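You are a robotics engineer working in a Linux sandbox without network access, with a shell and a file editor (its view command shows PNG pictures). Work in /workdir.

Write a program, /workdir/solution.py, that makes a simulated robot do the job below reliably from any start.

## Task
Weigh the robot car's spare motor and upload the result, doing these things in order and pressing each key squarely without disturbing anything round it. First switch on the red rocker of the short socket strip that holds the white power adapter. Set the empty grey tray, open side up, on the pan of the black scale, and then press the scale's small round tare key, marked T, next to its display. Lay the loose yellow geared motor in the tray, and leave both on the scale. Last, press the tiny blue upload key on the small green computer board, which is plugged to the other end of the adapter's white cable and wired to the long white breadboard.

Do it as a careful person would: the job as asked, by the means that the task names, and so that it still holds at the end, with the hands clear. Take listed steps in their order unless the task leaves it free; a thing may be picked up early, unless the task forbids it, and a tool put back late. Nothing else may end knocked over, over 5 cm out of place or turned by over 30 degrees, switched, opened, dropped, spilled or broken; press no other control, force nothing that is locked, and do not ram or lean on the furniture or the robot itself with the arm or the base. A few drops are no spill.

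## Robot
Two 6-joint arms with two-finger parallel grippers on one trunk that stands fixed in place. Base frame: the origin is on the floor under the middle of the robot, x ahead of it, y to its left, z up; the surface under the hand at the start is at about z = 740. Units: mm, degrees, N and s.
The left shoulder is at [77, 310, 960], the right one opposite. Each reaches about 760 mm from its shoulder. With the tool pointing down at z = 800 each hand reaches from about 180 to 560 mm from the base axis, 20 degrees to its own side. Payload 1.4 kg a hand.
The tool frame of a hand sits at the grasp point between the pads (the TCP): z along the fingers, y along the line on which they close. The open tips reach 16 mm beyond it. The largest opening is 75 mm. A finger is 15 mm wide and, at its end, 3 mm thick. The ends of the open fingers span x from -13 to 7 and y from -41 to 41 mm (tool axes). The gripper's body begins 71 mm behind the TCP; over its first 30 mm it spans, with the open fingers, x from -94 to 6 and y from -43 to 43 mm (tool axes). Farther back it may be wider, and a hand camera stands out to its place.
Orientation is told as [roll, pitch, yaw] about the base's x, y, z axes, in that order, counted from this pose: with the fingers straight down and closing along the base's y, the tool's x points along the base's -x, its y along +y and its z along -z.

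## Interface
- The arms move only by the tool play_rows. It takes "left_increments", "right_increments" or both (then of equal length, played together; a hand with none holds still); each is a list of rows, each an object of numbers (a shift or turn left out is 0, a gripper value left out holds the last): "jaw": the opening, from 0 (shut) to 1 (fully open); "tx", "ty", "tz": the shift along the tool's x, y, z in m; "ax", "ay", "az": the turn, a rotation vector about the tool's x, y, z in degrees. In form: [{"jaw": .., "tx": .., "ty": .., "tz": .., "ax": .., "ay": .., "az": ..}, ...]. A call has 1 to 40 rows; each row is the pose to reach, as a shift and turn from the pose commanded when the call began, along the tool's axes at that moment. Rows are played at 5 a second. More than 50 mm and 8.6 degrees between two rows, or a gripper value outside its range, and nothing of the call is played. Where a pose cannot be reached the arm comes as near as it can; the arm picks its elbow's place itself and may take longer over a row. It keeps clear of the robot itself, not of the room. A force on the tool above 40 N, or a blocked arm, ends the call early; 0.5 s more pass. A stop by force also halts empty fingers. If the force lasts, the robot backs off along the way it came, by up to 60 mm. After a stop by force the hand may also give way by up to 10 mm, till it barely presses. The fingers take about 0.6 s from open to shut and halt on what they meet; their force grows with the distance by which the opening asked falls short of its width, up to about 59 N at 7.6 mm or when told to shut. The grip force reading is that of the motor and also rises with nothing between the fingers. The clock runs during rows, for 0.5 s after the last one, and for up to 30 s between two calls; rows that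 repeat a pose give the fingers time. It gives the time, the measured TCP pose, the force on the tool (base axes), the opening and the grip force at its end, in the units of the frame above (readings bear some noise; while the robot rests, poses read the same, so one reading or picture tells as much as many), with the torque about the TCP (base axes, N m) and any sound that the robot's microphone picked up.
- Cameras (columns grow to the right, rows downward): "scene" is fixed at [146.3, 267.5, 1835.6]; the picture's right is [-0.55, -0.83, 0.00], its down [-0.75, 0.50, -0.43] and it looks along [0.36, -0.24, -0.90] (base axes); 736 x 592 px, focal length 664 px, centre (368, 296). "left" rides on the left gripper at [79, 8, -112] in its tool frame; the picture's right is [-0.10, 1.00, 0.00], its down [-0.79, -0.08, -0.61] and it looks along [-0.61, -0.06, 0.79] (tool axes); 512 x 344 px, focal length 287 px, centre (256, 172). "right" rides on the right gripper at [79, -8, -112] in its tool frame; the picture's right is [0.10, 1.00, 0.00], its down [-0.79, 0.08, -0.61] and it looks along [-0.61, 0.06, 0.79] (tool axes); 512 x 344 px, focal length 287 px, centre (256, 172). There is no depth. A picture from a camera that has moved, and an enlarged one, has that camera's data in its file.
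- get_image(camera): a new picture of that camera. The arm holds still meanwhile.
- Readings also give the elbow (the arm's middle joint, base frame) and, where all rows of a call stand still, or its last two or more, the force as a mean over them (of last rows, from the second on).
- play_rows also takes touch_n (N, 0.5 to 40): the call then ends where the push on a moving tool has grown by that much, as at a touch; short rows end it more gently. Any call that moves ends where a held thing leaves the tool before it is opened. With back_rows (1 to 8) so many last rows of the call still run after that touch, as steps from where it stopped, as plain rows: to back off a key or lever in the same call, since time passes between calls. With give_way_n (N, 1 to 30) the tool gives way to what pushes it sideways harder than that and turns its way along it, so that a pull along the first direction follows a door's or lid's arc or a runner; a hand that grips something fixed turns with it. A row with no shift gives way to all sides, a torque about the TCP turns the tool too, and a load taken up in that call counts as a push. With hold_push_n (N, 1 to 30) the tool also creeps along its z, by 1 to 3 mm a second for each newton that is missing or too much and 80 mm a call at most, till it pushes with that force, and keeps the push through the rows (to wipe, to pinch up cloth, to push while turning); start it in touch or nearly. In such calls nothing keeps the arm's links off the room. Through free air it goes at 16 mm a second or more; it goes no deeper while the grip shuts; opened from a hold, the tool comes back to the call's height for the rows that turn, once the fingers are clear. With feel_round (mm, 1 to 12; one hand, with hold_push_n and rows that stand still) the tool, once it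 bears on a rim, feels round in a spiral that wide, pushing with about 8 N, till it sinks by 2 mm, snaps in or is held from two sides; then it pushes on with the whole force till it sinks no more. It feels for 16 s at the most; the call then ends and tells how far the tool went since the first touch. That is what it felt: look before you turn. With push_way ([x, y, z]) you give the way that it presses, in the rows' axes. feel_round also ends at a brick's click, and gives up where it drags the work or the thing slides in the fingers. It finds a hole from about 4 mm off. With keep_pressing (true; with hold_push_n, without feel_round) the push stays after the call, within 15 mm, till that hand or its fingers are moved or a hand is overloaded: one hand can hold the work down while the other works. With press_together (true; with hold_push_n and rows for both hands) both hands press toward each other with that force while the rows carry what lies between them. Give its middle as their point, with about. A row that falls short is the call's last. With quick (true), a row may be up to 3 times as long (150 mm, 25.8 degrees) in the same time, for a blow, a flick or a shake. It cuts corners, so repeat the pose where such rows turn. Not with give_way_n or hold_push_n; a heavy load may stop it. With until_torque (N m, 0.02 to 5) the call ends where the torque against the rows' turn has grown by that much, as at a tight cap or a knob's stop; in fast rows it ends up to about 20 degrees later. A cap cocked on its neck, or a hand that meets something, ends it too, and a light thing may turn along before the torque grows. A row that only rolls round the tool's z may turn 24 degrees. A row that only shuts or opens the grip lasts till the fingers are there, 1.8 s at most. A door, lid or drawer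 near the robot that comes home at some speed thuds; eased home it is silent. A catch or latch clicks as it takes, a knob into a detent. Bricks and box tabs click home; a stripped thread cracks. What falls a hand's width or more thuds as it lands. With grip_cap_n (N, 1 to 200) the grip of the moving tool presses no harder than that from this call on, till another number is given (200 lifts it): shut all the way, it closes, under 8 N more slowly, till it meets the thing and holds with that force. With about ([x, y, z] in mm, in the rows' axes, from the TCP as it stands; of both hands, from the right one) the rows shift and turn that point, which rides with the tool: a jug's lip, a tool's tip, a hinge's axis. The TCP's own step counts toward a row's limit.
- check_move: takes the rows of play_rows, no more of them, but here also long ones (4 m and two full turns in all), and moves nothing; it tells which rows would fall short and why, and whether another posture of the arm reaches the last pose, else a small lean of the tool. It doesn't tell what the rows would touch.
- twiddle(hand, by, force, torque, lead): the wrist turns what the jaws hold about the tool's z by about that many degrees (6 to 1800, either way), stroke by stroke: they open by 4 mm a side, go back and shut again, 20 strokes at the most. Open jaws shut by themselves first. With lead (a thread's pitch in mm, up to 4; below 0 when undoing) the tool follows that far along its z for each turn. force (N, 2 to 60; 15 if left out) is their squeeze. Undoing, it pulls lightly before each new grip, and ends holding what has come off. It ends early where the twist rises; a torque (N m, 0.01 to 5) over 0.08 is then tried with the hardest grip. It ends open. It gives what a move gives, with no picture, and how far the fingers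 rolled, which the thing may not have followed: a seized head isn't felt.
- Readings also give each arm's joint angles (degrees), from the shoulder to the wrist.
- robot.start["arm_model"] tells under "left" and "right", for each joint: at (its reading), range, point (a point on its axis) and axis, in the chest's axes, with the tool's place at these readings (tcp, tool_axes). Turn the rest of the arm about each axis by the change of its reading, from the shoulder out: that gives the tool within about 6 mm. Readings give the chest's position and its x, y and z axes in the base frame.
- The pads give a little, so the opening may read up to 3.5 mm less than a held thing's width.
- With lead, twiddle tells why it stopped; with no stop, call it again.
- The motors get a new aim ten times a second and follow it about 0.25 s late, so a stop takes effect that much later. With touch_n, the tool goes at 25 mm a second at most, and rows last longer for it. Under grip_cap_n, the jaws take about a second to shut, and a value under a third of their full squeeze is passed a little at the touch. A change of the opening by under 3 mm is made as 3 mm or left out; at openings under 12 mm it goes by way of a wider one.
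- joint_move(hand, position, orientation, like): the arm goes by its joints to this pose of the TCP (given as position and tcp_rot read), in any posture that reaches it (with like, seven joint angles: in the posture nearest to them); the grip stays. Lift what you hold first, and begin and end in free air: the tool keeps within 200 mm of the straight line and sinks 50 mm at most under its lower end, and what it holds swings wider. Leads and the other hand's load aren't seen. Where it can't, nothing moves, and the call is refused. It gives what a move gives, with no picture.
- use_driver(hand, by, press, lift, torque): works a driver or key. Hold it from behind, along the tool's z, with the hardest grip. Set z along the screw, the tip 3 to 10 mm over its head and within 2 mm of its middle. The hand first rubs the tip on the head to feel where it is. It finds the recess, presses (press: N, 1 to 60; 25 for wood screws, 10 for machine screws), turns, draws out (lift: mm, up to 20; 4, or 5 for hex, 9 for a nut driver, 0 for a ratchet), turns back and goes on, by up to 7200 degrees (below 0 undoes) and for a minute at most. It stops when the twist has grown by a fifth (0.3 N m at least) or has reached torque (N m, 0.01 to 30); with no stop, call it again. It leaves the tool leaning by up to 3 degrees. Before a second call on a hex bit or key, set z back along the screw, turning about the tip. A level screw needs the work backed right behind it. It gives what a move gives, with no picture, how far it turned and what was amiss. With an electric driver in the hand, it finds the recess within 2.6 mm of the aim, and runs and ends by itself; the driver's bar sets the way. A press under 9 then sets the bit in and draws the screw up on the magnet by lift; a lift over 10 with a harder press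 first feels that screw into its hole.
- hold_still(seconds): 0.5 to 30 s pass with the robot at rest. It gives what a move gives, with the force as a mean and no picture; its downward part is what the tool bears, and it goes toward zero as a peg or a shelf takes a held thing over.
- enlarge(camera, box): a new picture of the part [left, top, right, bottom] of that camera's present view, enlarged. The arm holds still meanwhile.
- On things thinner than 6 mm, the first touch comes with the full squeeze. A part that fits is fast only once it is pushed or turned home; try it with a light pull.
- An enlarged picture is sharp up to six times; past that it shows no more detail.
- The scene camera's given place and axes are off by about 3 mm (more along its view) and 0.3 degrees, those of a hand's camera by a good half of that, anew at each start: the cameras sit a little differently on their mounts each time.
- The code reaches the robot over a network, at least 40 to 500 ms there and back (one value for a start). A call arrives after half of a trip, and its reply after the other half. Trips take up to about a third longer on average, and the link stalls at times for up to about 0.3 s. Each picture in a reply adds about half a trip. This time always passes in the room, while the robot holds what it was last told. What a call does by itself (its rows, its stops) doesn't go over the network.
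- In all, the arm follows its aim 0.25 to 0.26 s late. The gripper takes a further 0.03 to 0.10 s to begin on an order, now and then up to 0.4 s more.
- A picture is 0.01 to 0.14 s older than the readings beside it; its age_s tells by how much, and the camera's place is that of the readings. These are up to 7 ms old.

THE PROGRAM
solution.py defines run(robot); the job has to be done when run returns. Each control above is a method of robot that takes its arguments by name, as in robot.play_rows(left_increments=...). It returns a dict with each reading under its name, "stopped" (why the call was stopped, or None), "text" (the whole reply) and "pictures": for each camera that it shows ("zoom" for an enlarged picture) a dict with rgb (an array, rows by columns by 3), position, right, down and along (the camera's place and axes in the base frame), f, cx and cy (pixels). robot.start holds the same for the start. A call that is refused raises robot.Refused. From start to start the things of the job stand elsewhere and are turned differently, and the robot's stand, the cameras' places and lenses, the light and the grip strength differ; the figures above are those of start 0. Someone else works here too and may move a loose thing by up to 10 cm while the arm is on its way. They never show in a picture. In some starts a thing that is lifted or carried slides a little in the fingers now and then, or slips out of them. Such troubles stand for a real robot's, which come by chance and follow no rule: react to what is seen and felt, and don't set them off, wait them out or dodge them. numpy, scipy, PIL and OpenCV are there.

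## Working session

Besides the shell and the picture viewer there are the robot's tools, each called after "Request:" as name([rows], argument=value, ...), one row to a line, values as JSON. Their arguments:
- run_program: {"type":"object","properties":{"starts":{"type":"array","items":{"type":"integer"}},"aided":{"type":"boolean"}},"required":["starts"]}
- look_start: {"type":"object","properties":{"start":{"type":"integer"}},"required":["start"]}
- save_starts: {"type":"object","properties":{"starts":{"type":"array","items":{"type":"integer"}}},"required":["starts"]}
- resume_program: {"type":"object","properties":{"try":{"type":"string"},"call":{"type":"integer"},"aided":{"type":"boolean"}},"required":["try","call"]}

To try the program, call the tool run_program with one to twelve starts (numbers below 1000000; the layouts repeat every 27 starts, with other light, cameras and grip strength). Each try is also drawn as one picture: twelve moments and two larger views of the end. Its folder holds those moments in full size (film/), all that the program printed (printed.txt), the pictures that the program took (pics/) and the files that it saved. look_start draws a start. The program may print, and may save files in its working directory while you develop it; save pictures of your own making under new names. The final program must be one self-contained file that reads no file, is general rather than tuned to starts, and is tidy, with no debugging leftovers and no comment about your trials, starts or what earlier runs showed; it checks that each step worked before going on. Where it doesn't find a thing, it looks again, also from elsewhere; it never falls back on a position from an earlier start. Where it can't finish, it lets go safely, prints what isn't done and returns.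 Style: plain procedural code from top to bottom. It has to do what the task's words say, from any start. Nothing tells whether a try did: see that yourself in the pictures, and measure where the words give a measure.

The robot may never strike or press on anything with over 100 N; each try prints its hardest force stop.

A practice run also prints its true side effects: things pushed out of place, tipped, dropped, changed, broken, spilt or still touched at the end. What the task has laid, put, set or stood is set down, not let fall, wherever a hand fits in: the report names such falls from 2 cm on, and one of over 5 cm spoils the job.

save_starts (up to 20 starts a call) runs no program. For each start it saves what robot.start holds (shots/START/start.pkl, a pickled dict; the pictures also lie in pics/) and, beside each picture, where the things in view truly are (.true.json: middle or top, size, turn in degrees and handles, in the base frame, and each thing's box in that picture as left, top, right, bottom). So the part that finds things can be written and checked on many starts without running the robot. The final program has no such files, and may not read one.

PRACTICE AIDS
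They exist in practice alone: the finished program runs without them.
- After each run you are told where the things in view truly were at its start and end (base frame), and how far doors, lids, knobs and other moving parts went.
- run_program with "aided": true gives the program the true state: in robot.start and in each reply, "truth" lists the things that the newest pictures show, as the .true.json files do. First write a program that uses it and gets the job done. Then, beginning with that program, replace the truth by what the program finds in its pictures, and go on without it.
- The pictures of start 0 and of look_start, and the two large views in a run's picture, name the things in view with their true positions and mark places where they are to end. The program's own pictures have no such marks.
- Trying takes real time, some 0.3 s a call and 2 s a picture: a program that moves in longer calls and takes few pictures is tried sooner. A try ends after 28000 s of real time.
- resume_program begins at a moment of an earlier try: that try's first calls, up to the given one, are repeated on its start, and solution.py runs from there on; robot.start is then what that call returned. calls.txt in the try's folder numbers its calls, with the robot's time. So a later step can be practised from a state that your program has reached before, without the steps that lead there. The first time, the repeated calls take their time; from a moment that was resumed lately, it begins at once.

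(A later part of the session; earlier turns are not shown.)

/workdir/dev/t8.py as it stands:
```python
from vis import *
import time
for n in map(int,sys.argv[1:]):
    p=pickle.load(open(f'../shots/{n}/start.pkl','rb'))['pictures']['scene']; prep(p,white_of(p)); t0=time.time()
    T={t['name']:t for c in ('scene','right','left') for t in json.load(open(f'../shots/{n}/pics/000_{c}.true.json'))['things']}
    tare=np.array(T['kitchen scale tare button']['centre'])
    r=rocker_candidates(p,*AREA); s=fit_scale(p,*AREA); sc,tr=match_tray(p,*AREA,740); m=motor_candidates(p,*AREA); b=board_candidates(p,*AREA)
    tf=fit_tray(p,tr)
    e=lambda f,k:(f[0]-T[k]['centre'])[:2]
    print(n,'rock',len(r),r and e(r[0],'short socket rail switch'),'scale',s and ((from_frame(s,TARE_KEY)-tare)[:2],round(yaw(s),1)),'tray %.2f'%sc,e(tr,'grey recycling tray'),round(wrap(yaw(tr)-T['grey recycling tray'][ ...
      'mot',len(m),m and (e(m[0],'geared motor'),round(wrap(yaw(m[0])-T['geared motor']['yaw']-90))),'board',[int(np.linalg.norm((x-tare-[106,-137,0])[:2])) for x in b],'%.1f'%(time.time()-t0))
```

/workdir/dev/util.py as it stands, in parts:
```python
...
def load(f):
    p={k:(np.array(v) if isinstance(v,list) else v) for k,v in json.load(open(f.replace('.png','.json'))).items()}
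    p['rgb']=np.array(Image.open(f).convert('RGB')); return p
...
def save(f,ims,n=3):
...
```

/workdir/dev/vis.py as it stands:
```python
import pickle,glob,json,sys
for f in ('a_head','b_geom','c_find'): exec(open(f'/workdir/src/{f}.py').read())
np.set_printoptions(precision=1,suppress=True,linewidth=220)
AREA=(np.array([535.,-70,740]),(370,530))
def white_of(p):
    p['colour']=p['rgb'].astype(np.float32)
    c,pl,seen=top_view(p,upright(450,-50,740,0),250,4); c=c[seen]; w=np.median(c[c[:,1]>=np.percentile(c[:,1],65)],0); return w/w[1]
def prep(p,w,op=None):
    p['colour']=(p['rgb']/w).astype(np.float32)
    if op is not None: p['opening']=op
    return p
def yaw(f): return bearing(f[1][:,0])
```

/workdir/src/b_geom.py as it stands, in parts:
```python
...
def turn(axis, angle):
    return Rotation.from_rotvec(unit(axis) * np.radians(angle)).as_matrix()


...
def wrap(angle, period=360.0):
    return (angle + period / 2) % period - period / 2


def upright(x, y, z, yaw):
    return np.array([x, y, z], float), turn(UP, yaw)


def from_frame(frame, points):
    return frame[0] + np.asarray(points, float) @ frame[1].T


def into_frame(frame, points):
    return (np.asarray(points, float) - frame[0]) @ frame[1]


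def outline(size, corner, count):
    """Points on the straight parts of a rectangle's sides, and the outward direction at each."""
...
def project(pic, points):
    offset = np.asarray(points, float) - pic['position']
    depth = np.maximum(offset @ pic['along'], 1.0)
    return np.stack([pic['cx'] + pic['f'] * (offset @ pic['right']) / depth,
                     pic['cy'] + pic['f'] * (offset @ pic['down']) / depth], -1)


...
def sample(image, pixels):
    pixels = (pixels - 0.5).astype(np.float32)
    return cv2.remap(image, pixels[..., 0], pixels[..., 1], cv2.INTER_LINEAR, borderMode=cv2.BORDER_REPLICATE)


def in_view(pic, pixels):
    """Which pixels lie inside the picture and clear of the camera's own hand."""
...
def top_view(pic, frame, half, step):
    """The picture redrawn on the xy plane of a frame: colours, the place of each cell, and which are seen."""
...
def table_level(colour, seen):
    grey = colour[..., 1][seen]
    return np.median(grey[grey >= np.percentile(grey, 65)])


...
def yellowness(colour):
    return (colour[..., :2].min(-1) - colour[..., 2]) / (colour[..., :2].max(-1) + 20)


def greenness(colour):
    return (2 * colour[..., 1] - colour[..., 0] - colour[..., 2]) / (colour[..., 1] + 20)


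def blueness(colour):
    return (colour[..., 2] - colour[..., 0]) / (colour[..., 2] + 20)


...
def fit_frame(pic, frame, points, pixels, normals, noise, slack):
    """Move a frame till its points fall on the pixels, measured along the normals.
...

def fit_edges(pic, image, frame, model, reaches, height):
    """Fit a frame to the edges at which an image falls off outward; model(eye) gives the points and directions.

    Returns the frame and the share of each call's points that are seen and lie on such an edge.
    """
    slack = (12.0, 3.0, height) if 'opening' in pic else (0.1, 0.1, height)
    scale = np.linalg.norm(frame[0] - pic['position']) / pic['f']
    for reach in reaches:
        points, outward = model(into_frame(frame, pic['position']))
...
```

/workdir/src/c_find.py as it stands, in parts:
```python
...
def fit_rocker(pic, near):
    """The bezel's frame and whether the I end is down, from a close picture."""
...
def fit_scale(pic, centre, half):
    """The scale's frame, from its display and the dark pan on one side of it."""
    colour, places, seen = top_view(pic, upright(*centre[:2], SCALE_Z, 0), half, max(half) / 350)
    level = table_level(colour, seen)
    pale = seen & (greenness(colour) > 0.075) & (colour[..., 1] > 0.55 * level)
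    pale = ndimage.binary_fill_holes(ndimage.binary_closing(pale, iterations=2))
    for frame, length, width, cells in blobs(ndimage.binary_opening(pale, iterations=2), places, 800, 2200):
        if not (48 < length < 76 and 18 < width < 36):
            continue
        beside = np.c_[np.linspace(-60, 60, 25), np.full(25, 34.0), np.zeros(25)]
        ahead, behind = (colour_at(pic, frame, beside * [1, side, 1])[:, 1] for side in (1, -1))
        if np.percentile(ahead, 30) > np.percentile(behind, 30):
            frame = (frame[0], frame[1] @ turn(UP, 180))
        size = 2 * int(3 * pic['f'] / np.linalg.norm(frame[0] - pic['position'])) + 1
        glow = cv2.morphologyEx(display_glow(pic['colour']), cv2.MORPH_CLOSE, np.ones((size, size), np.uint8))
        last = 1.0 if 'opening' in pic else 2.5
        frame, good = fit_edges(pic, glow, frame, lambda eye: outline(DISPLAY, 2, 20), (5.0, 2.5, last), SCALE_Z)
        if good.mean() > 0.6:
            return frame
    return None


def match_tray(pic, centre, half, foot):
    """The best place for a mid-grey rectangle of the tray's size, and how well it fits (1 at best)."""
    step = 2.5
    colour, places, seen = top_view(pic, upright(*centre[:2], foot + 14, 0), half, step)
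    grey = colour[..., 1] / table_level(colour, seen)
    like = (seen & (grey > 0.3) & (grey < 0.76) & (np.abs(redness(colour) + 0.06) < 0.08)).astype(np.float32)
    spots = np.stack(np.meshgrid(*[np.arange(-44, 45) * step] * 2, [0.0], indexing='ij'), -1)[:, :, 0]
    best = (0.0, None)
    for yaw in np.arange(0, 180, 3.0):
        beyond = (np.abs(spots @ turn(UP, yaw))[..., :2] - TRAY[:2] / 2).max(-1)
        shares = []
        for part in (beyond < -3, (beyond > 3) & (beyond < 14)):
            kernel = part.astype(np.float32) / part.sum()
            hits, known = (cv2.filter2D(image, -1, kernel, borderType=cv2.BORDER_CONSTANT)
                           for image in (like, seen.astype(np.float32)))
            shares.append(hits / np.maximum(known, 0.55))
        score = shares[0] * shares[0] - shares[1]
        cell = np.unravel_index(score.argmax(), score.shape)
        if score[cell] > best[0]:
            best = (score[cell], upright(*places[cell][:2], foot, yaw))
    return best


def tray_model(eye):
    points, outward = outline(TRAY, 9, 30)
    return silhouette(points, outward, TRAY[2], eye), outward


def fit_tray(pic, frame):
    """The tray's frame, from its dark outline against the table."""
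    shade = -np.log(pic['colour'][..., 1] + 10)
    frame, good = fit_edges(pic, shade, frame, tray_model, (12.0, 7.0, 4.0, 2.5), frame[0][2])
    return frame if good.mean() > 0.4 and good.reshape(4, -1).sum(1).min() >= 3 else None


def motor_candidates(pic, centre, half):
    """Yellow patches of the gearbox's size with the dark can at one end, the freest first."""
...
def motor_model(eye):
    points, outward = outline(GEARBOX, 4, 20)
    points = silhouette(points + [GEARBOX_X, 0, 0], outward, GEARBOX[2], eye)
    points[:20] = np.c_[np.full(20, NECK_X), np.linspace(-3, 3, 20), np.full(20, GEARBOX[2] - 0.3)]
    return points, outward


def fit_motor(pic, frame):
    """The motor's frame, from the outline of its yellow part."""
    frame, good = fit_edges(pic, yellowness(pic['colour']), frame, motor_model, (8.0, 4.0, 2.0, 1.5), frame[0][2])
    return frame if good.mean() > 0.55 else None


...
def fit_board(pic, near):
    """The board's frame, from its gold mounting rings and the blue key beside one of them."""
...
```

View /workdir/dev/a.png

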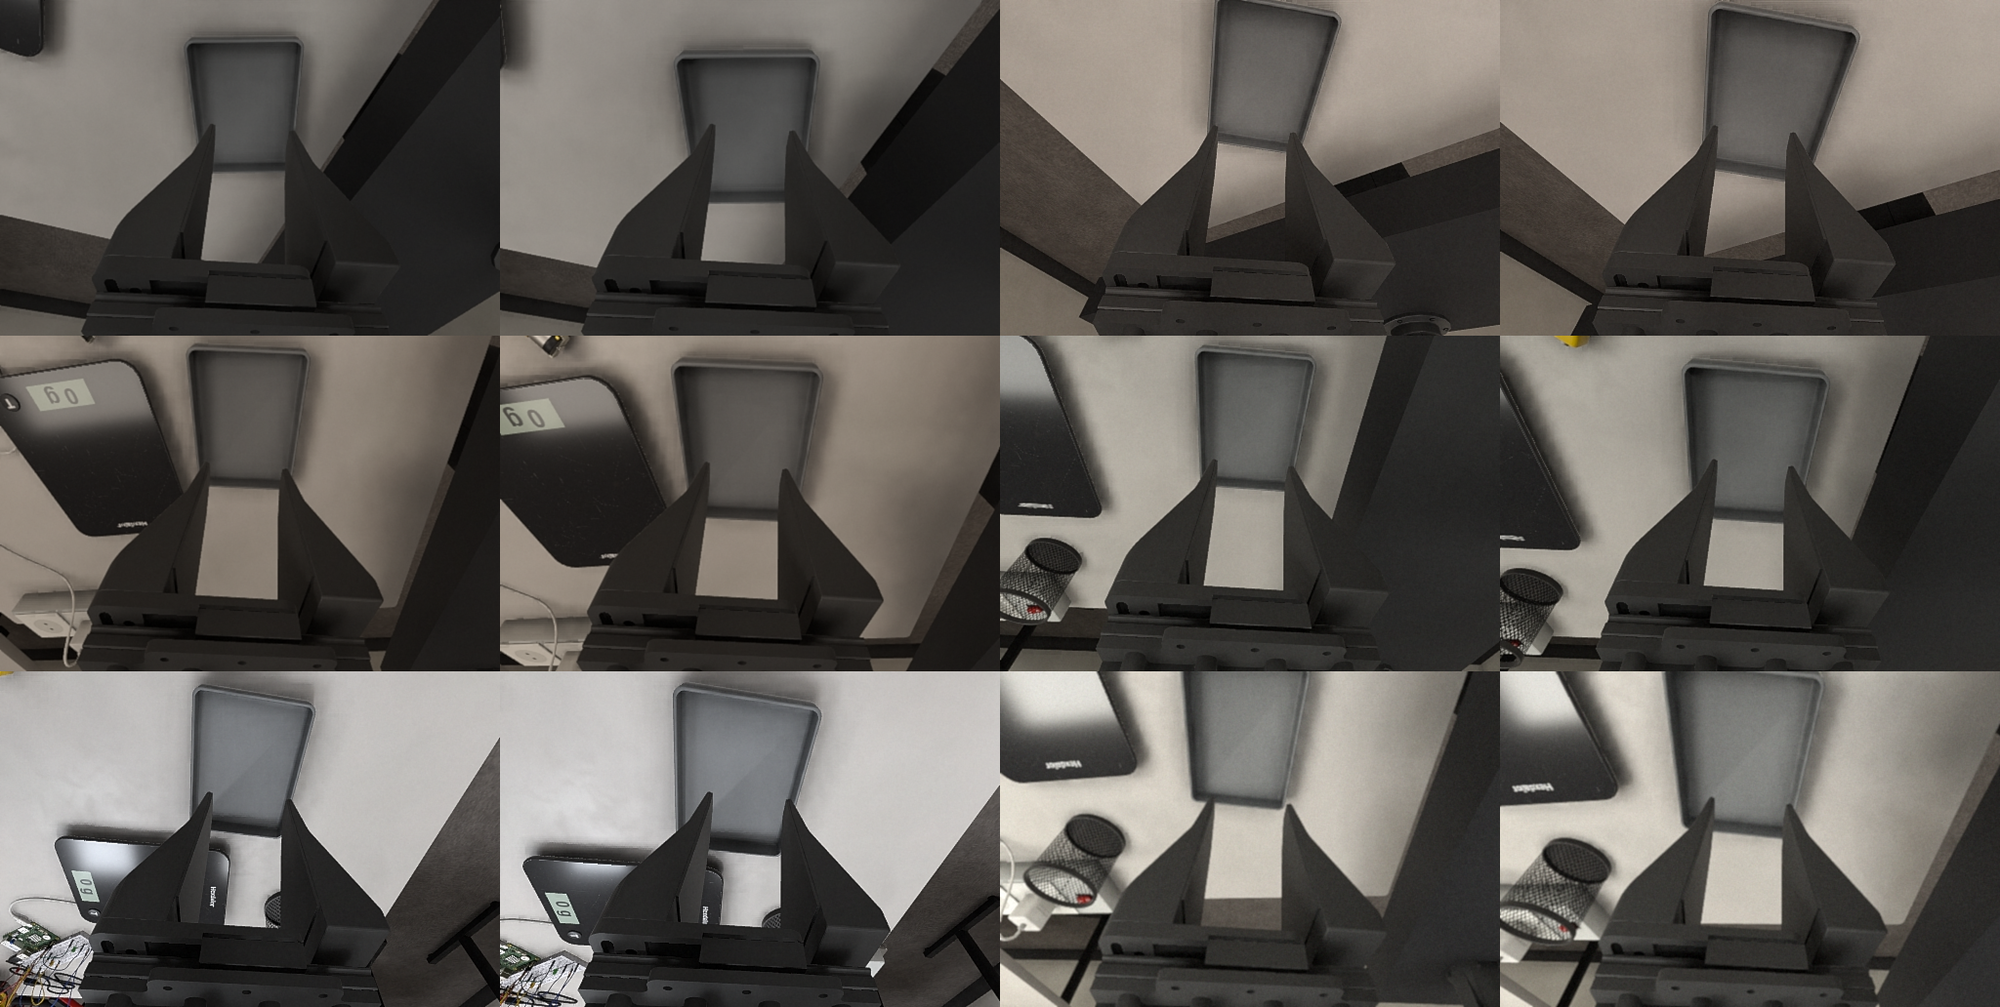

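```bash
cd /workdir/dev; cat > t10.py <<'E'
from vis import *
from util import save
ims=[]
for n in (0,25,13):
    d=pickle.load(open(f'../runs/007_start{n}/data.pkl','rb'))
    e=[e for e in d['D'] if e['tag']=='tray'][1]
    im=e['pic']['rgb'][0:215,160:360]; im=np.clip(im/np.percentile(im,95)*240,0,255).astype(np.uint8)
    ims.append(cv2.resize(im,None,fx=3.3,fy=3.3,interpolation=cv2.INTER_CUBIC))
print(d['T']['grey recycling tray'])
save('a.png',ims,3)
E
python3 t10.py
```

```text
{'name': 'grey recycling tray', 'centre': [262.0, -48.0, 751.0], 'size': [150.0, 110.0, 22.0], 'yaw': 88.0, 'tilt': 0, 'foot_top_z': [740.0, 762.0]}
```

View /workdir/dev/a.png

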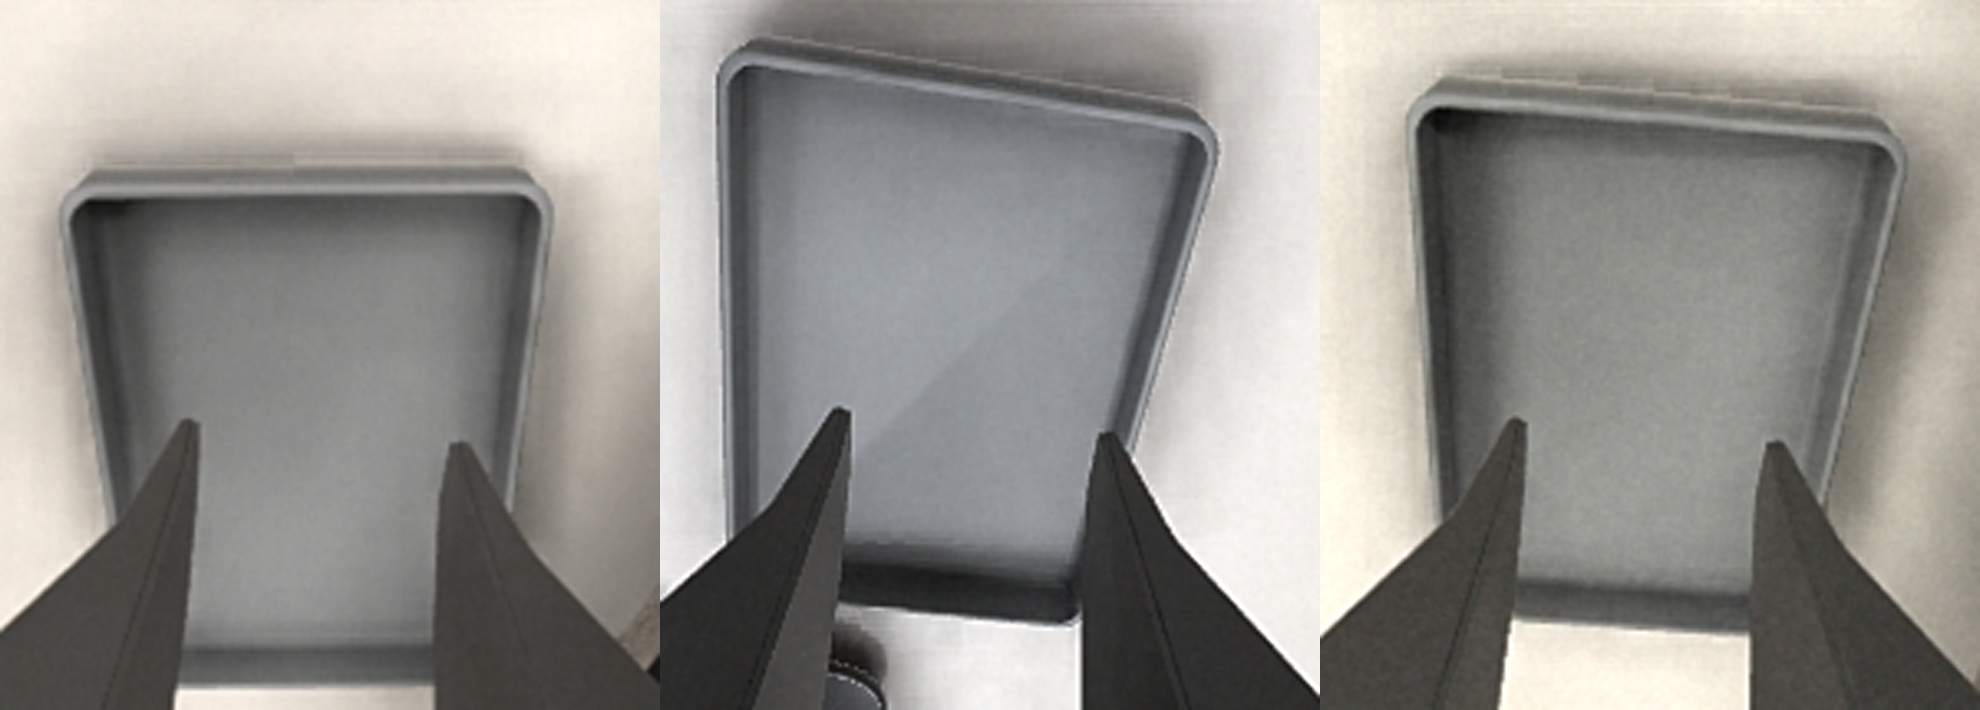

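```bash
cd /workdir; python3 - <<'E'
import re
s=open('src/b_geom.py').read()
i=s.index('def fit_edges')
s=s[:i]+'''def fit_edges(pic, image, frame, model, reaches, height, outermost=0.99):
    """Fit a frame to the edges at which an image falls off outward; model(eye) gives the points and directions.

    Of the edges across each point, the last one with this share of the steepest's slope is taken.
    Returns the frame and which points are seen and lie on such an edge.
    """
    slack = (12.0, 3.0, height) if 'opening' in pic else (0.1, 0.1, height)
    scale = np.linalg.norm(frame[0] - pic['position']) / pic['f']
    for reach in reaches:
        points, outward = model(into_frame(frame, pic['position']))
        steps = np.linspace(-1.3, 1.3, 53) * reach
        pixels = project(pic, from_frame(frame, points[:, None] + steps[:, None] * outward[:, None]))
        blur = max(1.0, 0.8 * scale / (steps[1] - steps[0]))
        fall = -ndimage.gaussian_filter1d(sample(image, pixels), blur, axis=1, order=1, mode='nearest')
        before, top, after = fall[:, 5:-7], fall[:, 6:-6], fall[:, 7:-5]
        peaks = (top >= np.maximum(before, after)) & (top >= outermost * top.max(1, keepdims=True))
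        rows, peak = np.arange(len(points)), peaks.shape[1] - 1 - peaks[:, ::-1].argmax(1)
        before, top, after = before[rows, peak], top[rows, peak], after[rows, peak]
        shift = np.clip(0.5 * (after - before) / np.maximum(2 * top - before - after, 1e-9), -0.5, 0.5)
        found = pixels[rows, peak + 6] + shift[:, None] * (pixels[rows, peak + 7] - pixels[rows, peak + 6])
        good = in_view(pic, pixels[:, 6:-6]).all(1) & peaks.any(1)
        if good.any():
            good &= top > 0.2 * np.percentile(top[good], 80)
        if good.sum() < 12:
            return frame, np.zeros_like(good)
        tangent = project(pic, from_frame(frame, points + np.cross(UP, outward))) - pixels[:, 26]
        normals = tangent[:, ::-1] * [1, -1] / np.linalg.norm(tangent, axis=1)[:, None]
        noise = max(reach / 5, scale)
        frame, misfit = fit_frame(pic, frame, points[good], found[good], normals[good], noise, slack)
    good[good] = np.abs(misfit) < 1.7 * noise
    return frame, good
'''
open('src/b_geom.py','w').write(s)
s=open('src/c_find.py').read()
i=s.index('def match_tray'); j=s.index('def tray_model')
s=s[:i]+'''def match_tray(pic, centre, half):
    """The best place for a blue-grey rectangle of the tray's size with the lighter table round it, or None."""
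    step = 2.5
    colour, places, seen = top_view(pic, upright(*centre[:2], TABLE_Z + 12, 0), half, step)
    grey = colour[..., 1] / table_level(colour, seen)
    like = seen & (grey > 0.33) & (grey < 0.76) & (np.abs(cv2.blur(blueness(colour), (3, 3)) - 0.07) < 0.05)
    shade = np.where(seen, np.log(np.clip(grey, 0.45, 0.9)), 0).astype(np.float32)
    spots = np.stack(np.meshgrid(*[np.arange(-42, 43) * step] * 2, [0.0], indexing='ij'), -1)[:, :, 0]

    def mean_over(image, part):
        total, known = (cv2.filter2D(layer.astype(np.float32), -1, part / part.sum(), borderType=cv2.BORDER_CONSTANT)
                        for layer in (image, seen))
        return total / np.maximum(known, 0.4)

    best = (0.2, None)
    for yaw in np.arange(0, 180, 4.0):
        beyond = (np.abs(spots @ turn(UP, yaw))[..., :2] - TRAY[:2] / 2).max(-1)
        contrast = mean_over(shade, (beyond > 2) & (beyond < 9)) - mean_over(shade, (beyond < 0) & (beyond > -7))
        score = contrast * np.minimum(mean_over(like, beyond < -12) / 0.7, 1)
        cell = np.unravel_index(score.argmax(), score.shape)
        if score[cell] > best[0]:
            best = (score[cell], upright(*places[cell][:2], TABLE_Z, yaw))
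    pic['score']=best[0]
    return best[1]


'''+s[j:]
s=s.replace("shade = -np.log(pic['colour'][..., 1] + 10)\n","shade = 3 * blueness(pic['colour']) - np.log(pic['colour'][..., 1] + 10)\n")
s=s.replace("(12.0, 7.0, 4.0, 2.5), frame[0][2])","(12.0, 8.0, 5.0, 3.5), frame[0][2], 0.4)")
s=s.replace("greenness(colour) > 0.075","greenness(colour) > 0.04")
open('src/c_find.py','w').write(s)
s=open('dev/t8.py').read()
s=s.replace("sc,tr=match_tray(p,*AREA,740)","tr=match_tray(p,*AREA); sc=p['score']").replace("tf=fit_tray(p,tr)","tf=tr and fit_tray(p,tr)").replace("e(tr,'grey recycling tray'),round(wrap(yaw(tr)-T['grey recycling tray']['yaw'],180))","tr and (e(tr,'grey recycling tray'),round(wrap(yaw(tr)-T['grey recycling tray']['yaw'],180)))")
s=s.replace("'rock',len(r),r and e(r[0],'short socket rail switch'),","").replace("'mot',len(m),m and (e(m[0],'geared motor'),round(wrap(yaw(m[0])-T['geared motor']['yaw']-90))),'board',[int(np.linalg.norm((x-tare-[106,-137,0])[:2])) for x in b],","")
open('dev/t8.py','w').write(s)
E
cd dev; nproc; seq 0 39 | xargs -P 4 -n 10 python3 t8.py | sed 's/array//g; s/np.float64//g' | sort -n
```

```text
2
0 scale (([-3.1,  0.6]), (-0.2)) tray 0.35 (([ 277., -524.]), 8) None 6.6
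1 scale (([ 4.4, -8.2]), (0.0)) tray 0.35 (([ 3.5, -6.5]), 1) (([ 2.6, -6.9]), 0) 4.8
2 scale (([ 2.4, -0.6]), (0.1)) tray 0.31 (([1.5, 0. ]), -2) (([0.2, 1.1]), 0) 6.2
3 scale (([6.9, 0.7]), (-0.0)) tray 0.32 (([3.5, 0.5]), -2) None 5.8
4 scale (([ 4.6, -3.8]), (-0.1)) tray 0.32 (([ 4. , -3.5]), 0) None 5.7
5 scale (([7. , 2.3]), (0.1)) tray 0.37 (([7. , 1.5]), 0) (([5.7, 3.9]), 0) 6.2
6 scale (([-4.2,  2.9]), (-0.2)) tray 0.24 (([-6. ,  6.5]), -2) (([-4.8,  2.5]), -1) 6.6
7 scale (([-217.3,   29.4]), (110.0)) tray 0.33 (([ 274.5, -524. ]), -51) None 5.3
8 scale (([-234.3, -121.2]), (44.0)) tray 0.41 (([-3.5, -0.5]), 1) (([-0.5,  0.1]), 0) 6.8
9 scale (([ 0.6, 10.5]), (0.0)) tray 0.36 (([-0.5, 11. ]), -2) (([-2. , 10.4]), 0) 3.8
10 scale (([-1.7, -1.5]), (-0.3)) tray 0.37 (([-1.5,  0.5]), -2) (([-3.8,  0.4]), 0) 4.0
11 scale (([ 2.2, -1.7]), (-0.1)) tray 0.37 (([ 1., -1.]), 0) (([ 1.9, -0.1]), 0) 5.2
12 scale (([8.3, 2.1]), (0.1)) tray 0.32 (([5.5, 1.5]), 1) (([1.2, 5.5]), 1) 5.7
13 scale (([-2.7, -1.4]), (-0.3)) tray 0.23 (([-4.5, -2. ]), 0) (([-3.1, -2.7]), -2) 6.0
14 scale (([-7.6,  5.2]), (-0.3)) tray 0.36 (([-9. ,  5.5]), -1) (([-8.1,  7. ]), 0) 5.7
15 scale (([-284.3,  -21.3]), (50.1)) tray 0.33 (([-8.5, -4.5]), 0) (([-8.2, -2.4]), 0) 5.5
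16 scale (([-4.6, -4.4]), (0.3)) tray 0.20 None None 6.2
17 scale (([0.4, 4. ]), (0.0)) tray 0.39 (([-1. ,  5.5]), 1) (([-0.4,  4.9]), 1) 6.7
18 scale (([-217.8,  -57.8]), (-18.7)) tray 0.23 (([4.5, 9. ]), 1) (([5.4, 5.8]), 0) 6.4
19 scale (([-195.1,  -55.1]), (-37.4)) tray 0.29 (([-1.5, -7. ]), -1) (([-1.2, -4.6]), 0) 5.6
20 scale (([-352.5,   63.9]), (92.8)) tray 0.29 (([-4., -5.]), 1) (([-5.1, -5.5]), 0) 6.0
21 scale (([-242.8,  -56.5]), (-40.7)) tray 0.38 (([3.5, 1.5]), -1) (([4.2, 1.6]), 0) 5.8
22 scale (([-1. , -8.1]), (-0.2)) tray 0.33 (([-1.5, -6.5]), -1) None 5.8
23 scale (([ 3.6, -2.4]), (0.0)) tray 0.37 (([ 1.5, -2. ]), 1) (([ 0.1, -2.8]), 0) 5.2
24 scale (([-207.3, -149.4]), (-73.7)) tray 0.35 (([ 6., -3.]), 0) (([ 4.9, -1.3]), 1) 6.0
25 scale (([-4.3,  0.3]), (-0.1)) tray 0.38 (([-4. ,  1.5]), -2) None 6.7
26 scale (([ 4.7, -2.6]), (-0.1)) tray 0.42 (([ 3., -2.]), -2) (([ 1.8, -0.5]), -1) 5.6
27 scale (([ 1.2, -7. ]), (0.1)) tray 0.28 (([-0.5, -6.5]), 0) (([-1.5, -5.3]), 0) 4.6
28 scale (([7.9, 0.8]), (0.1)) tray 0.36 (([6., 1.]), 1) (([4.8, 1.8]), 0) 6.2
29 scale (([-283.2, -119.4]), (-73.1)) tray 0.31 (([-3.5, -7.5]), -2) (([-1.3, -5.5]), -1) 5.5
30 scale (([3.6, 6.3]), (0.3)) tray 0.32 (([1. , 5.5]), -2) (([0.9, 5.7]), 0) 6.3
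31 scale (([6.4, 2.2]), (-0.1)) tray 0.30 (([ 4., -1.]), 0) (([0.4, 1.1]), 2) 5.9
32 scale (([-5., -1.]), (0.5)) tray 0.41 (([-5.5, -1. ]), 0) (([-4. , -1.7]), 0) 5.0
33 scale (([3.1, 0.4]), (0.2)) tray 0.31 (([ 4., -1.]), 2) (([ 4.2, -0.9]), -2) 5.7
34 scale (([-186.5,  -68.3]), (-67.8)) tray 0.24 (([-8. , -1.5]), 1) (([-7.,  1.]), 0) 6.0
35 scale (([-3.6, -3.9]), (-0.0)) tray 0.36 (([-6., -3.]), 1) (([-5.9, -2.3]), 0) 5.5
36 scale (([-223. ,  -85.2]), (-20.0)) tray 0.35 (([7., 1.]), -2) (([7.9, 3.2]), 0) 5.2
37 scale (([-311.2, -121.5]), (-73.1)) tray 0.34 (([-4. , -4.5]), -2) (([-3.8, -2.2]), -1) 4.1
38 scale (([ -54.5, -128.6]), (-56.2)) tray 0.32 (([ 6. , -8.5]), 0) (([ 5.1, -8.6]), 0) 6.2
39 scale (([-1. , -1.6]), (0.1)) tray 0.32 (([-4.5, -3.5]), 1) (([-4.3, -1.2]), 1) 4.4
```

```bash
cd /workdir; python3 - <<'E'
s=open('src/c_find.py').read()
s=s.replace("pale = seen & (greenness(colour) > 0.04) & (colour[..., 1] > 0.55 * level)","pale = seen & (greenness(colour) > 0.04) & (yellowness(colour) < 0.1) & (colour[..., 1] > 0.55 * level)")
open('src/c_find.py','w').write(s)
E
cd dev; cat > t11.py <<'E'
from vis import *
from util import save
import time
def tilt(f): return np.degrees(f[1][:2,2])
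def draw(p,f,pts,ims,col=(255,0,255)):
    im=p['rgb'].copy()
    if f is not None:
        for u in project(p,from_frame(f,pts)): cv2.circle(im,(int((u[0]-.5)*16),int((u[1]-.5)*16)),16,col,-1,cv2.LINE_AA,4)
    ims.append(im)
which=sys.argv[1]; ims=[]
for n in (0,9,11,13,25,28):
    d=pickle.load(open(f'../runs/007_start{n}/data.pkl','rb')); T=d['T']; D=d['D']
    w0=white_of(D[0]['pic']); W={}
    for h in ('left','right'):
        p=[e for e in D if e['hand']==h and e['tag'] in('sw','tray')][0]['pic']; c=p['rgb'][:130].reshape(-1,3).astype(float); g=c[:,1]; w=np.median(c[(g>np.percentile(g,50))&(g<np.percentile(g,90))],0); W[h]=w/w[1]
    tare=np.array(T['kitchen scale tare button']['centre']); sw=np.array(T['short socket rail switch']['centre'])
    for e in D:
        p=prep(e['pic'],W.get(e['hand'],w0),e['open']); tag=e['tag']; t0=time.time()
        if which=='sw' and tag in('sw_z','s_sw'):
            f,on=fit_rocker(p,sw); print(n,tag,f and (f[0]-sw,round(yaw(f),1),tilt(f),on),'%.1f'%(time.time()-t0)); 
            if tag=='sw_z': draw(p,f,np.vstack([outline(BEZEL,0,8)[0],ROCKER_SPOT]),ims)
        if which=='tare' and tag in('tare_z','tare','s_scale'):
            f=fit_scale(p,tare-[55,0,0],(80,80)); print(n,tag,f and (from_frame(f,TARE_KEY)-tare,round(yaw(f),1),tilt(f)),'%.1f'%(time.time()-t0))
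            if tag=='tare_z': draw(p,f,np.vstack([outline(DISPLAY,0,8)[0],TARE_KEY]),ims)
        if which=='key' and tag in('key_z','s_key'):
            f=fit_board(p,tare+[106,-137,0]); print(n,tag,f and (from_frame(f,UPLOAD_KEY)-tare-[107,-163,-2],round(yaw(f),1),tilt(f)),'%.1f'%(time.time()-t0))
            if tag=='key_z': draw(p,f,np.vstack([RINGS,UPLOAD_KEY]),ims)
        if which=='tray' and tag=='tray':
            t=T['grey recycling tray']; g=match_tray(p,t['centre'],(70+80,70+80)); f=g and fit_tray(p,g); print(n,tag,g and g[0]-t['centre'],f and (f[0]-t['centre']+[0,0,11],round(wrap(yaw(f)-t['yaw'],180),1),tilt(f)),'%.1f'%(time.time()-t0))
            draw(p,f,tray_model(into_frame(f,p['position']))[0] if f else 0,ims)
        if which=='motor' and tag in('motor_z',):
            t=T['geared motor']; g=motor_candidates(p,t['centre'],(70,70)); f=g and fit_motor(p,g[0]) or None; print(n,tag,g and g[0][0]-t['centre'],f and (f[0]-t['centre']+[0,0,11],round(wrap(yaw(f)-t['yaw']-90),1),tilt(f)),'%.1f'%(time.time()-t0))
            draw(p,f,motor_model(into_frame(f,p['position']))[0] if f else 0,ims)
save('a.png',ims,4)
E
python3 t11.py sw | sed 's/array//g; s/np.float64//g; s/np\.//g'
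```

```text
0 s_sw (([-3.3, -0.9, -2. ]), (0.0), ([ 0., -0.]), False_) 0.1
0 sw_z None 0.0
0 sw_z None 0.0
9 s_sw (([ 1.9, 10.7, -2. ]), (-0.1), ([-0., -0.]), False_) 0.1
9 sw_z (([ 0.7, -2. , -2.5]), (2.5), ([0.8, 0.2]), False_) 0.0
9 sw_z (([ 1.1, -1.7, -2.3]), (2.5), ([1. , 0.5]), False_) 0.1
11 s_sw (([ 3.6, -0.4, -2. ]), (0.0), ([-0., -0.]), False_) 0.1
11 sw_z (([ 6.5, -0.5,  0.8]), (-1.0), ([-1.3,  0.1]), False_) 0.0
11 sw_z (([ 4.5, -0.1,  1.2]), (-1.0), ([-1.4,  0.3]), False_) 0.0
13 s_sw (([-1.6, -3.1, -2. ]), (-0.1), ([0., 0.]), False_) 0.1
13 sw_z (([ 6.9,  3.4, -2.3]), (1.4), ([-0.8, -1.4]), False_) 0.0
13 sw_z (([ 4.5,  1.2, -1.8]), (1.2), ([-1.1, -1.5]), False_) 0.0
25 s_sw (([-3.6, -0.1, -2. ]), (-0.1), ([-0.,  0.]), False_) 0.1
25 sw_z (([3.2, 1. , 0.6]), (-1.3), ([-0.6, -0.5]), False_) 0.0
25 sw_z (([2.4, 0.5, 0.7]), (-1.3), ([-0.8, -0.8]), False_) 0.1
28 s_sw (([ 7.1,  2.2, -2. ]), (0.2), ([-0., -0.]), False_) 0.1
28 sw_z (([ 9. ,  2. , -1.4]), (1.8), ([-1.6,  1.5]), False_) 0.1
28 sw_z None 0.1
```

View /workdir/dev/a.png

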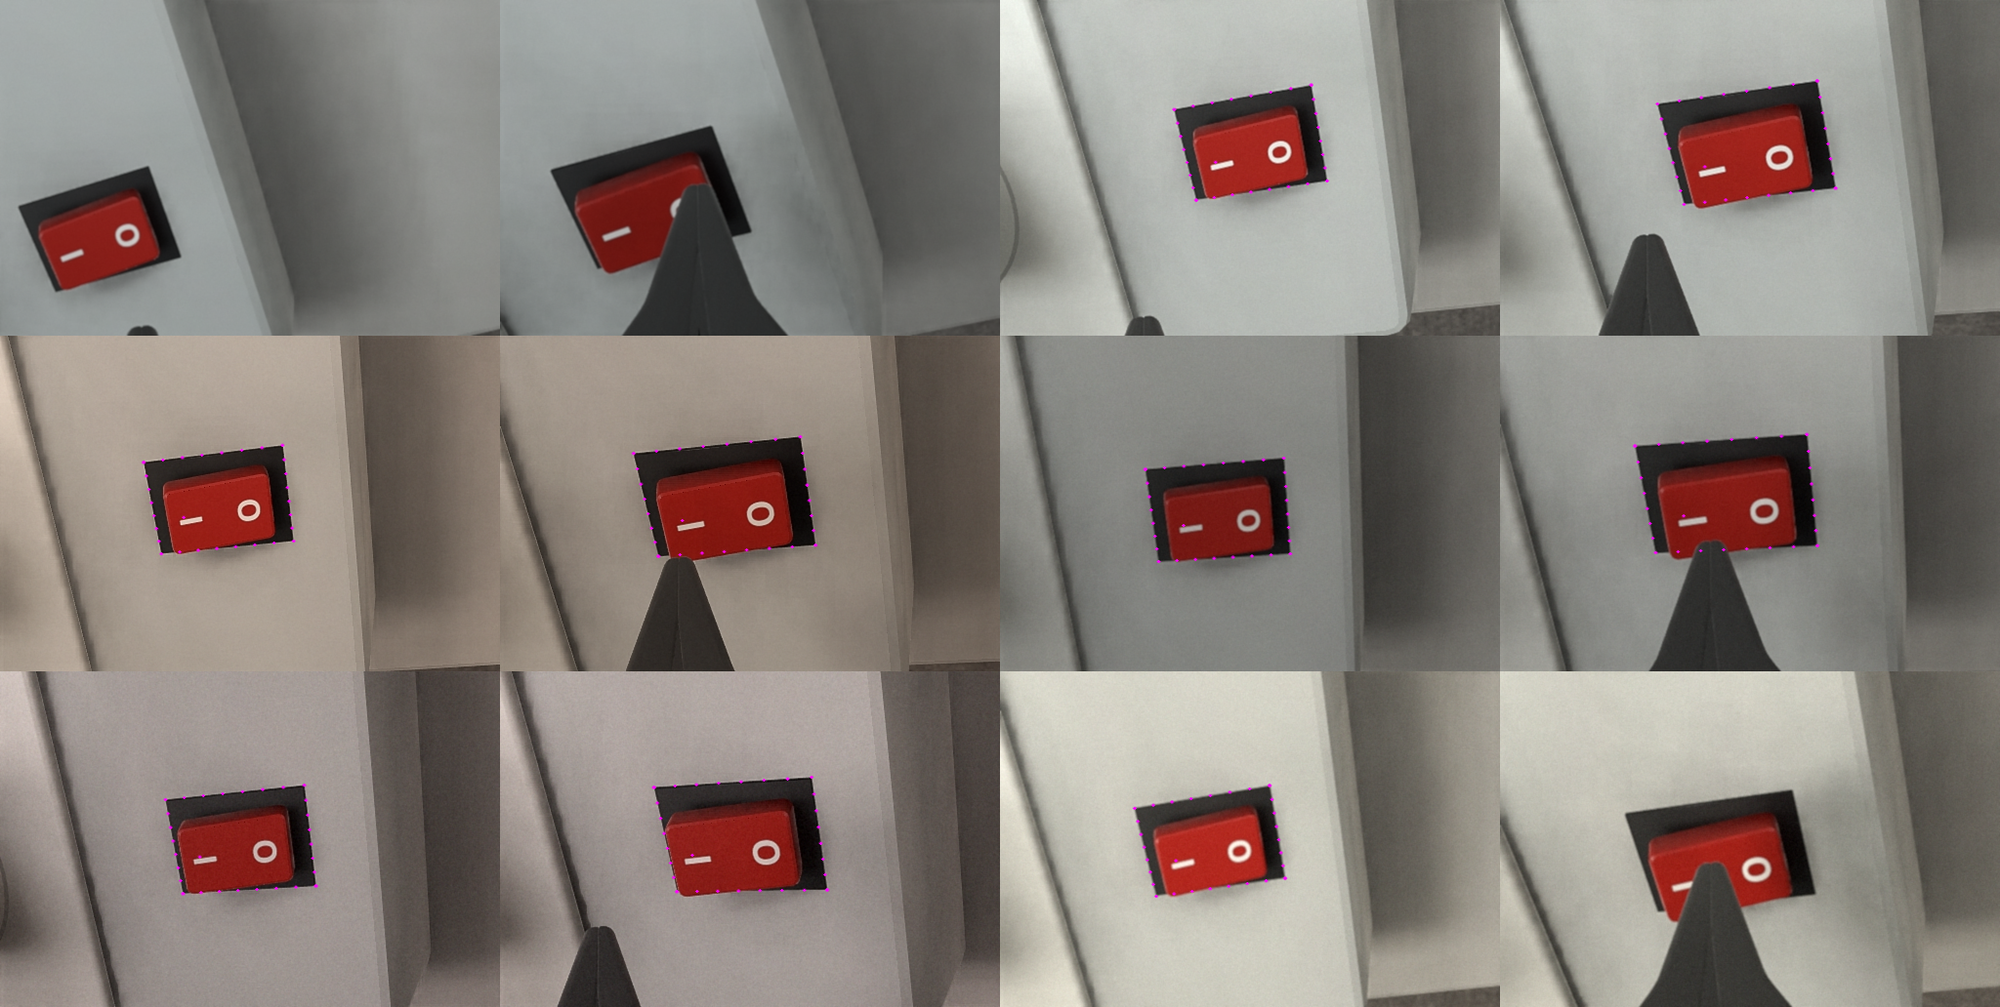

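```bash
cd /workdir/dev; python3 t11.py tare | sed 's/array//g; s/np.float64//g; s/np\.//g'; cp a.png b.png;  python3 t11.py key | sed 's/array//g; s/np.float64//g; s/np\.//g'
```

```text
0 s_scale (([-2.9,  0.6,  2. ]), (0.1), ([ 0., -0.])) 0.2
0 tare (([9. , 6.1, 6.7]), (6.5), ([-0.5, -1.2])) 0.2
0 tare_z (([8.6, 6.1, 6.7]), (6.3), ([-1.3, -1.2])) 0.2
0 tare (([7.4, 5.9, 6.9]), (6.5), ([-1.1, -1.2])) 0.2
0 tare_z (([7.1, 5.7, 7.2]), (6.3), ([-1.7, -1. ])) 0.2
9 s_scale (([ 0.6, 10.4,  2. ]), (-0.0), ([-0., -0.])) 0.2
9 tare (([ -5. , -11.7,   1.4]), (-3.4), ([1.2, 0.8])) 0.2
9 tare_z (([ -5.5, -10.8,  -1.2]), (-3.0), ([2.4, 1.6])) 0.2
9 tare (([ -4. , -10. ,   0.2]), (-3.2), ([1.8, 1.4])) 0.2
9 tare_z (([-4.3, -9.1, -1.9]), (-2.9), ([2.7, 1.9])) 0.2
11 s_scale (([ 2.3, -1.7,  2. ]), (-0.1), ([0., 0.])) 0.2
11 tare (([ 6.7, -2.4,  4.7]), (2.6), ([0.5, 0. ])) 0.2
11 tare_z (([ 6.3, -1.4,  2.2]), (3.0), ([1.2, 0.8])) 0.2
11 tare (([ 7.2, -1.7,  4.1]), (2.7), ([0.6, 0.5])) 0.2
11 tare_z (([ 6.8, -0.8,  2.1]), (3.0), ([1.3, 1.2])) 0.2
13 s_scale (([-2.8, -1.2,  2. ]), (-0.0), ([0., 0.])) 0.2
13 tare (([0.6, 0.1, 0.4]), (0.8), ([-0.1, -0. ])) 0.2
13 tare_z (([ 0.2,  0.7, -1.1]), (1.1), ([0.2, 0.3])) 0.2
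13 tare (([-0.7,  0. , -1.2]), (0.8), ([0. , 0.1])) 0.2
13 tare_z (([ 0.5,  1.6, -1. ]), (1.0), ([0.2, 0.4])) 0.2
25 s_scale (([-4.2,  0.2,  2. ]), (-0.1), ([0., 0.])) 0.2
25 tare (([ 0.4, -5.4,  3.1]), (-3.7), ([-0. , -0.1])) 0.2
25 tare_z (([ 0.3, -5. ,  2. ]), (-3.5), ([0.2, 0.2])) 0.1
25 tare (([ 0.4, -4.6,  2.4]), (-3.6), ([ 0. , -0.1])) 0.1
25 tare_z (([ 0.2, -4.3,  1.8]), (-3.5), ([0.2, 0.2])) 0.1
28 s_scale (([7.9, 0.8, 2. ]), (0.2), ([-0.,  0.])) 0.1
28 tare (([-45.6, -35.6, -19.1]), (-1.1), ([2.9, 2. ])) 0.2
28 tare_z None 0.1
28 tare (([10.3, -7.9,  0.1]), (-0.6), ([2.1, 0.9])) 0.1
28 tare_z (([ 7.4, -6.9, -5.4]), (0.5), ([4.8, 2.1])) 0.1
0 s_key (([-4.6,  2.7, -1.8]), (-53.9), ([ 0., -0.])) 0.3
0 key_z (([7.3, 0.2, 7.8]), (-48.1), ([-2.4,  2.4])) 0.3
0 key_z (([5.3, 0.2, 8.2]), (-48.3), ([-2.8,  2.3])) 0.3
9 s_key (([-0.5, 11.7, -1.8]), (-54.0), ([-0., -0.])) 0.3
9 key_z (([ -5.2,  -0.6, -11.3]), (-56.9), ([2.3, 0.5])) 0.3
9 key_z (([ -3.1,  -0.3, -12.7]), (-56.8), ([2.8, 0.2])) 0.3
11 s_key (([ 2.7, -1.2, -1.8]), (-54.1), ([0., 0.])) 0.3
11 key_z (([ 4.8, -0.9, -4.4]), (-51.2), ([1.7, 2.7])) 0.3
11 key_z (([ 5.6,  0.6, -4.8]), (-51.1), ([1.6, 1.8])) 0.3
13 s_key (([-4.1,  0.1, -1.8]), (-53.9), ([-0., -0.])) 0.3
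13 key_z (([ 1.1,  0.4, -6.2]), (-53.3), ([0.1, 1. ])) 0.3
13 key_z (([ 1.3,  1.5, -6.5]), (-53.2), ([0.2, 0.7])) 0.3
25 s_key (([-5.9,  1.4, -1.8]), (-54.1), ([ 0., -0.])) 0.3
25 key_z (([-0.4,  0.9, -1.3]), (-57.4), ([-0.2, -0.1])) 0.3
25 key_z (([-0.4,  0.4, -2. ]), (-56.8), ([ 0.2, -0.8])) 0.3
28 s_key (([ 8.4,  1.9, -1.8]), (-53.8), ([-0.,  0.])) 0.3
28 key_z (([  4.1,  -1.3, -21. ]), (-53.5), ([5.7, 1.7])) 0.3
28 key_z (([  7.2,   0.3, -23. ]), (-53.4), ([5.7, 1.8])) 0.3
```

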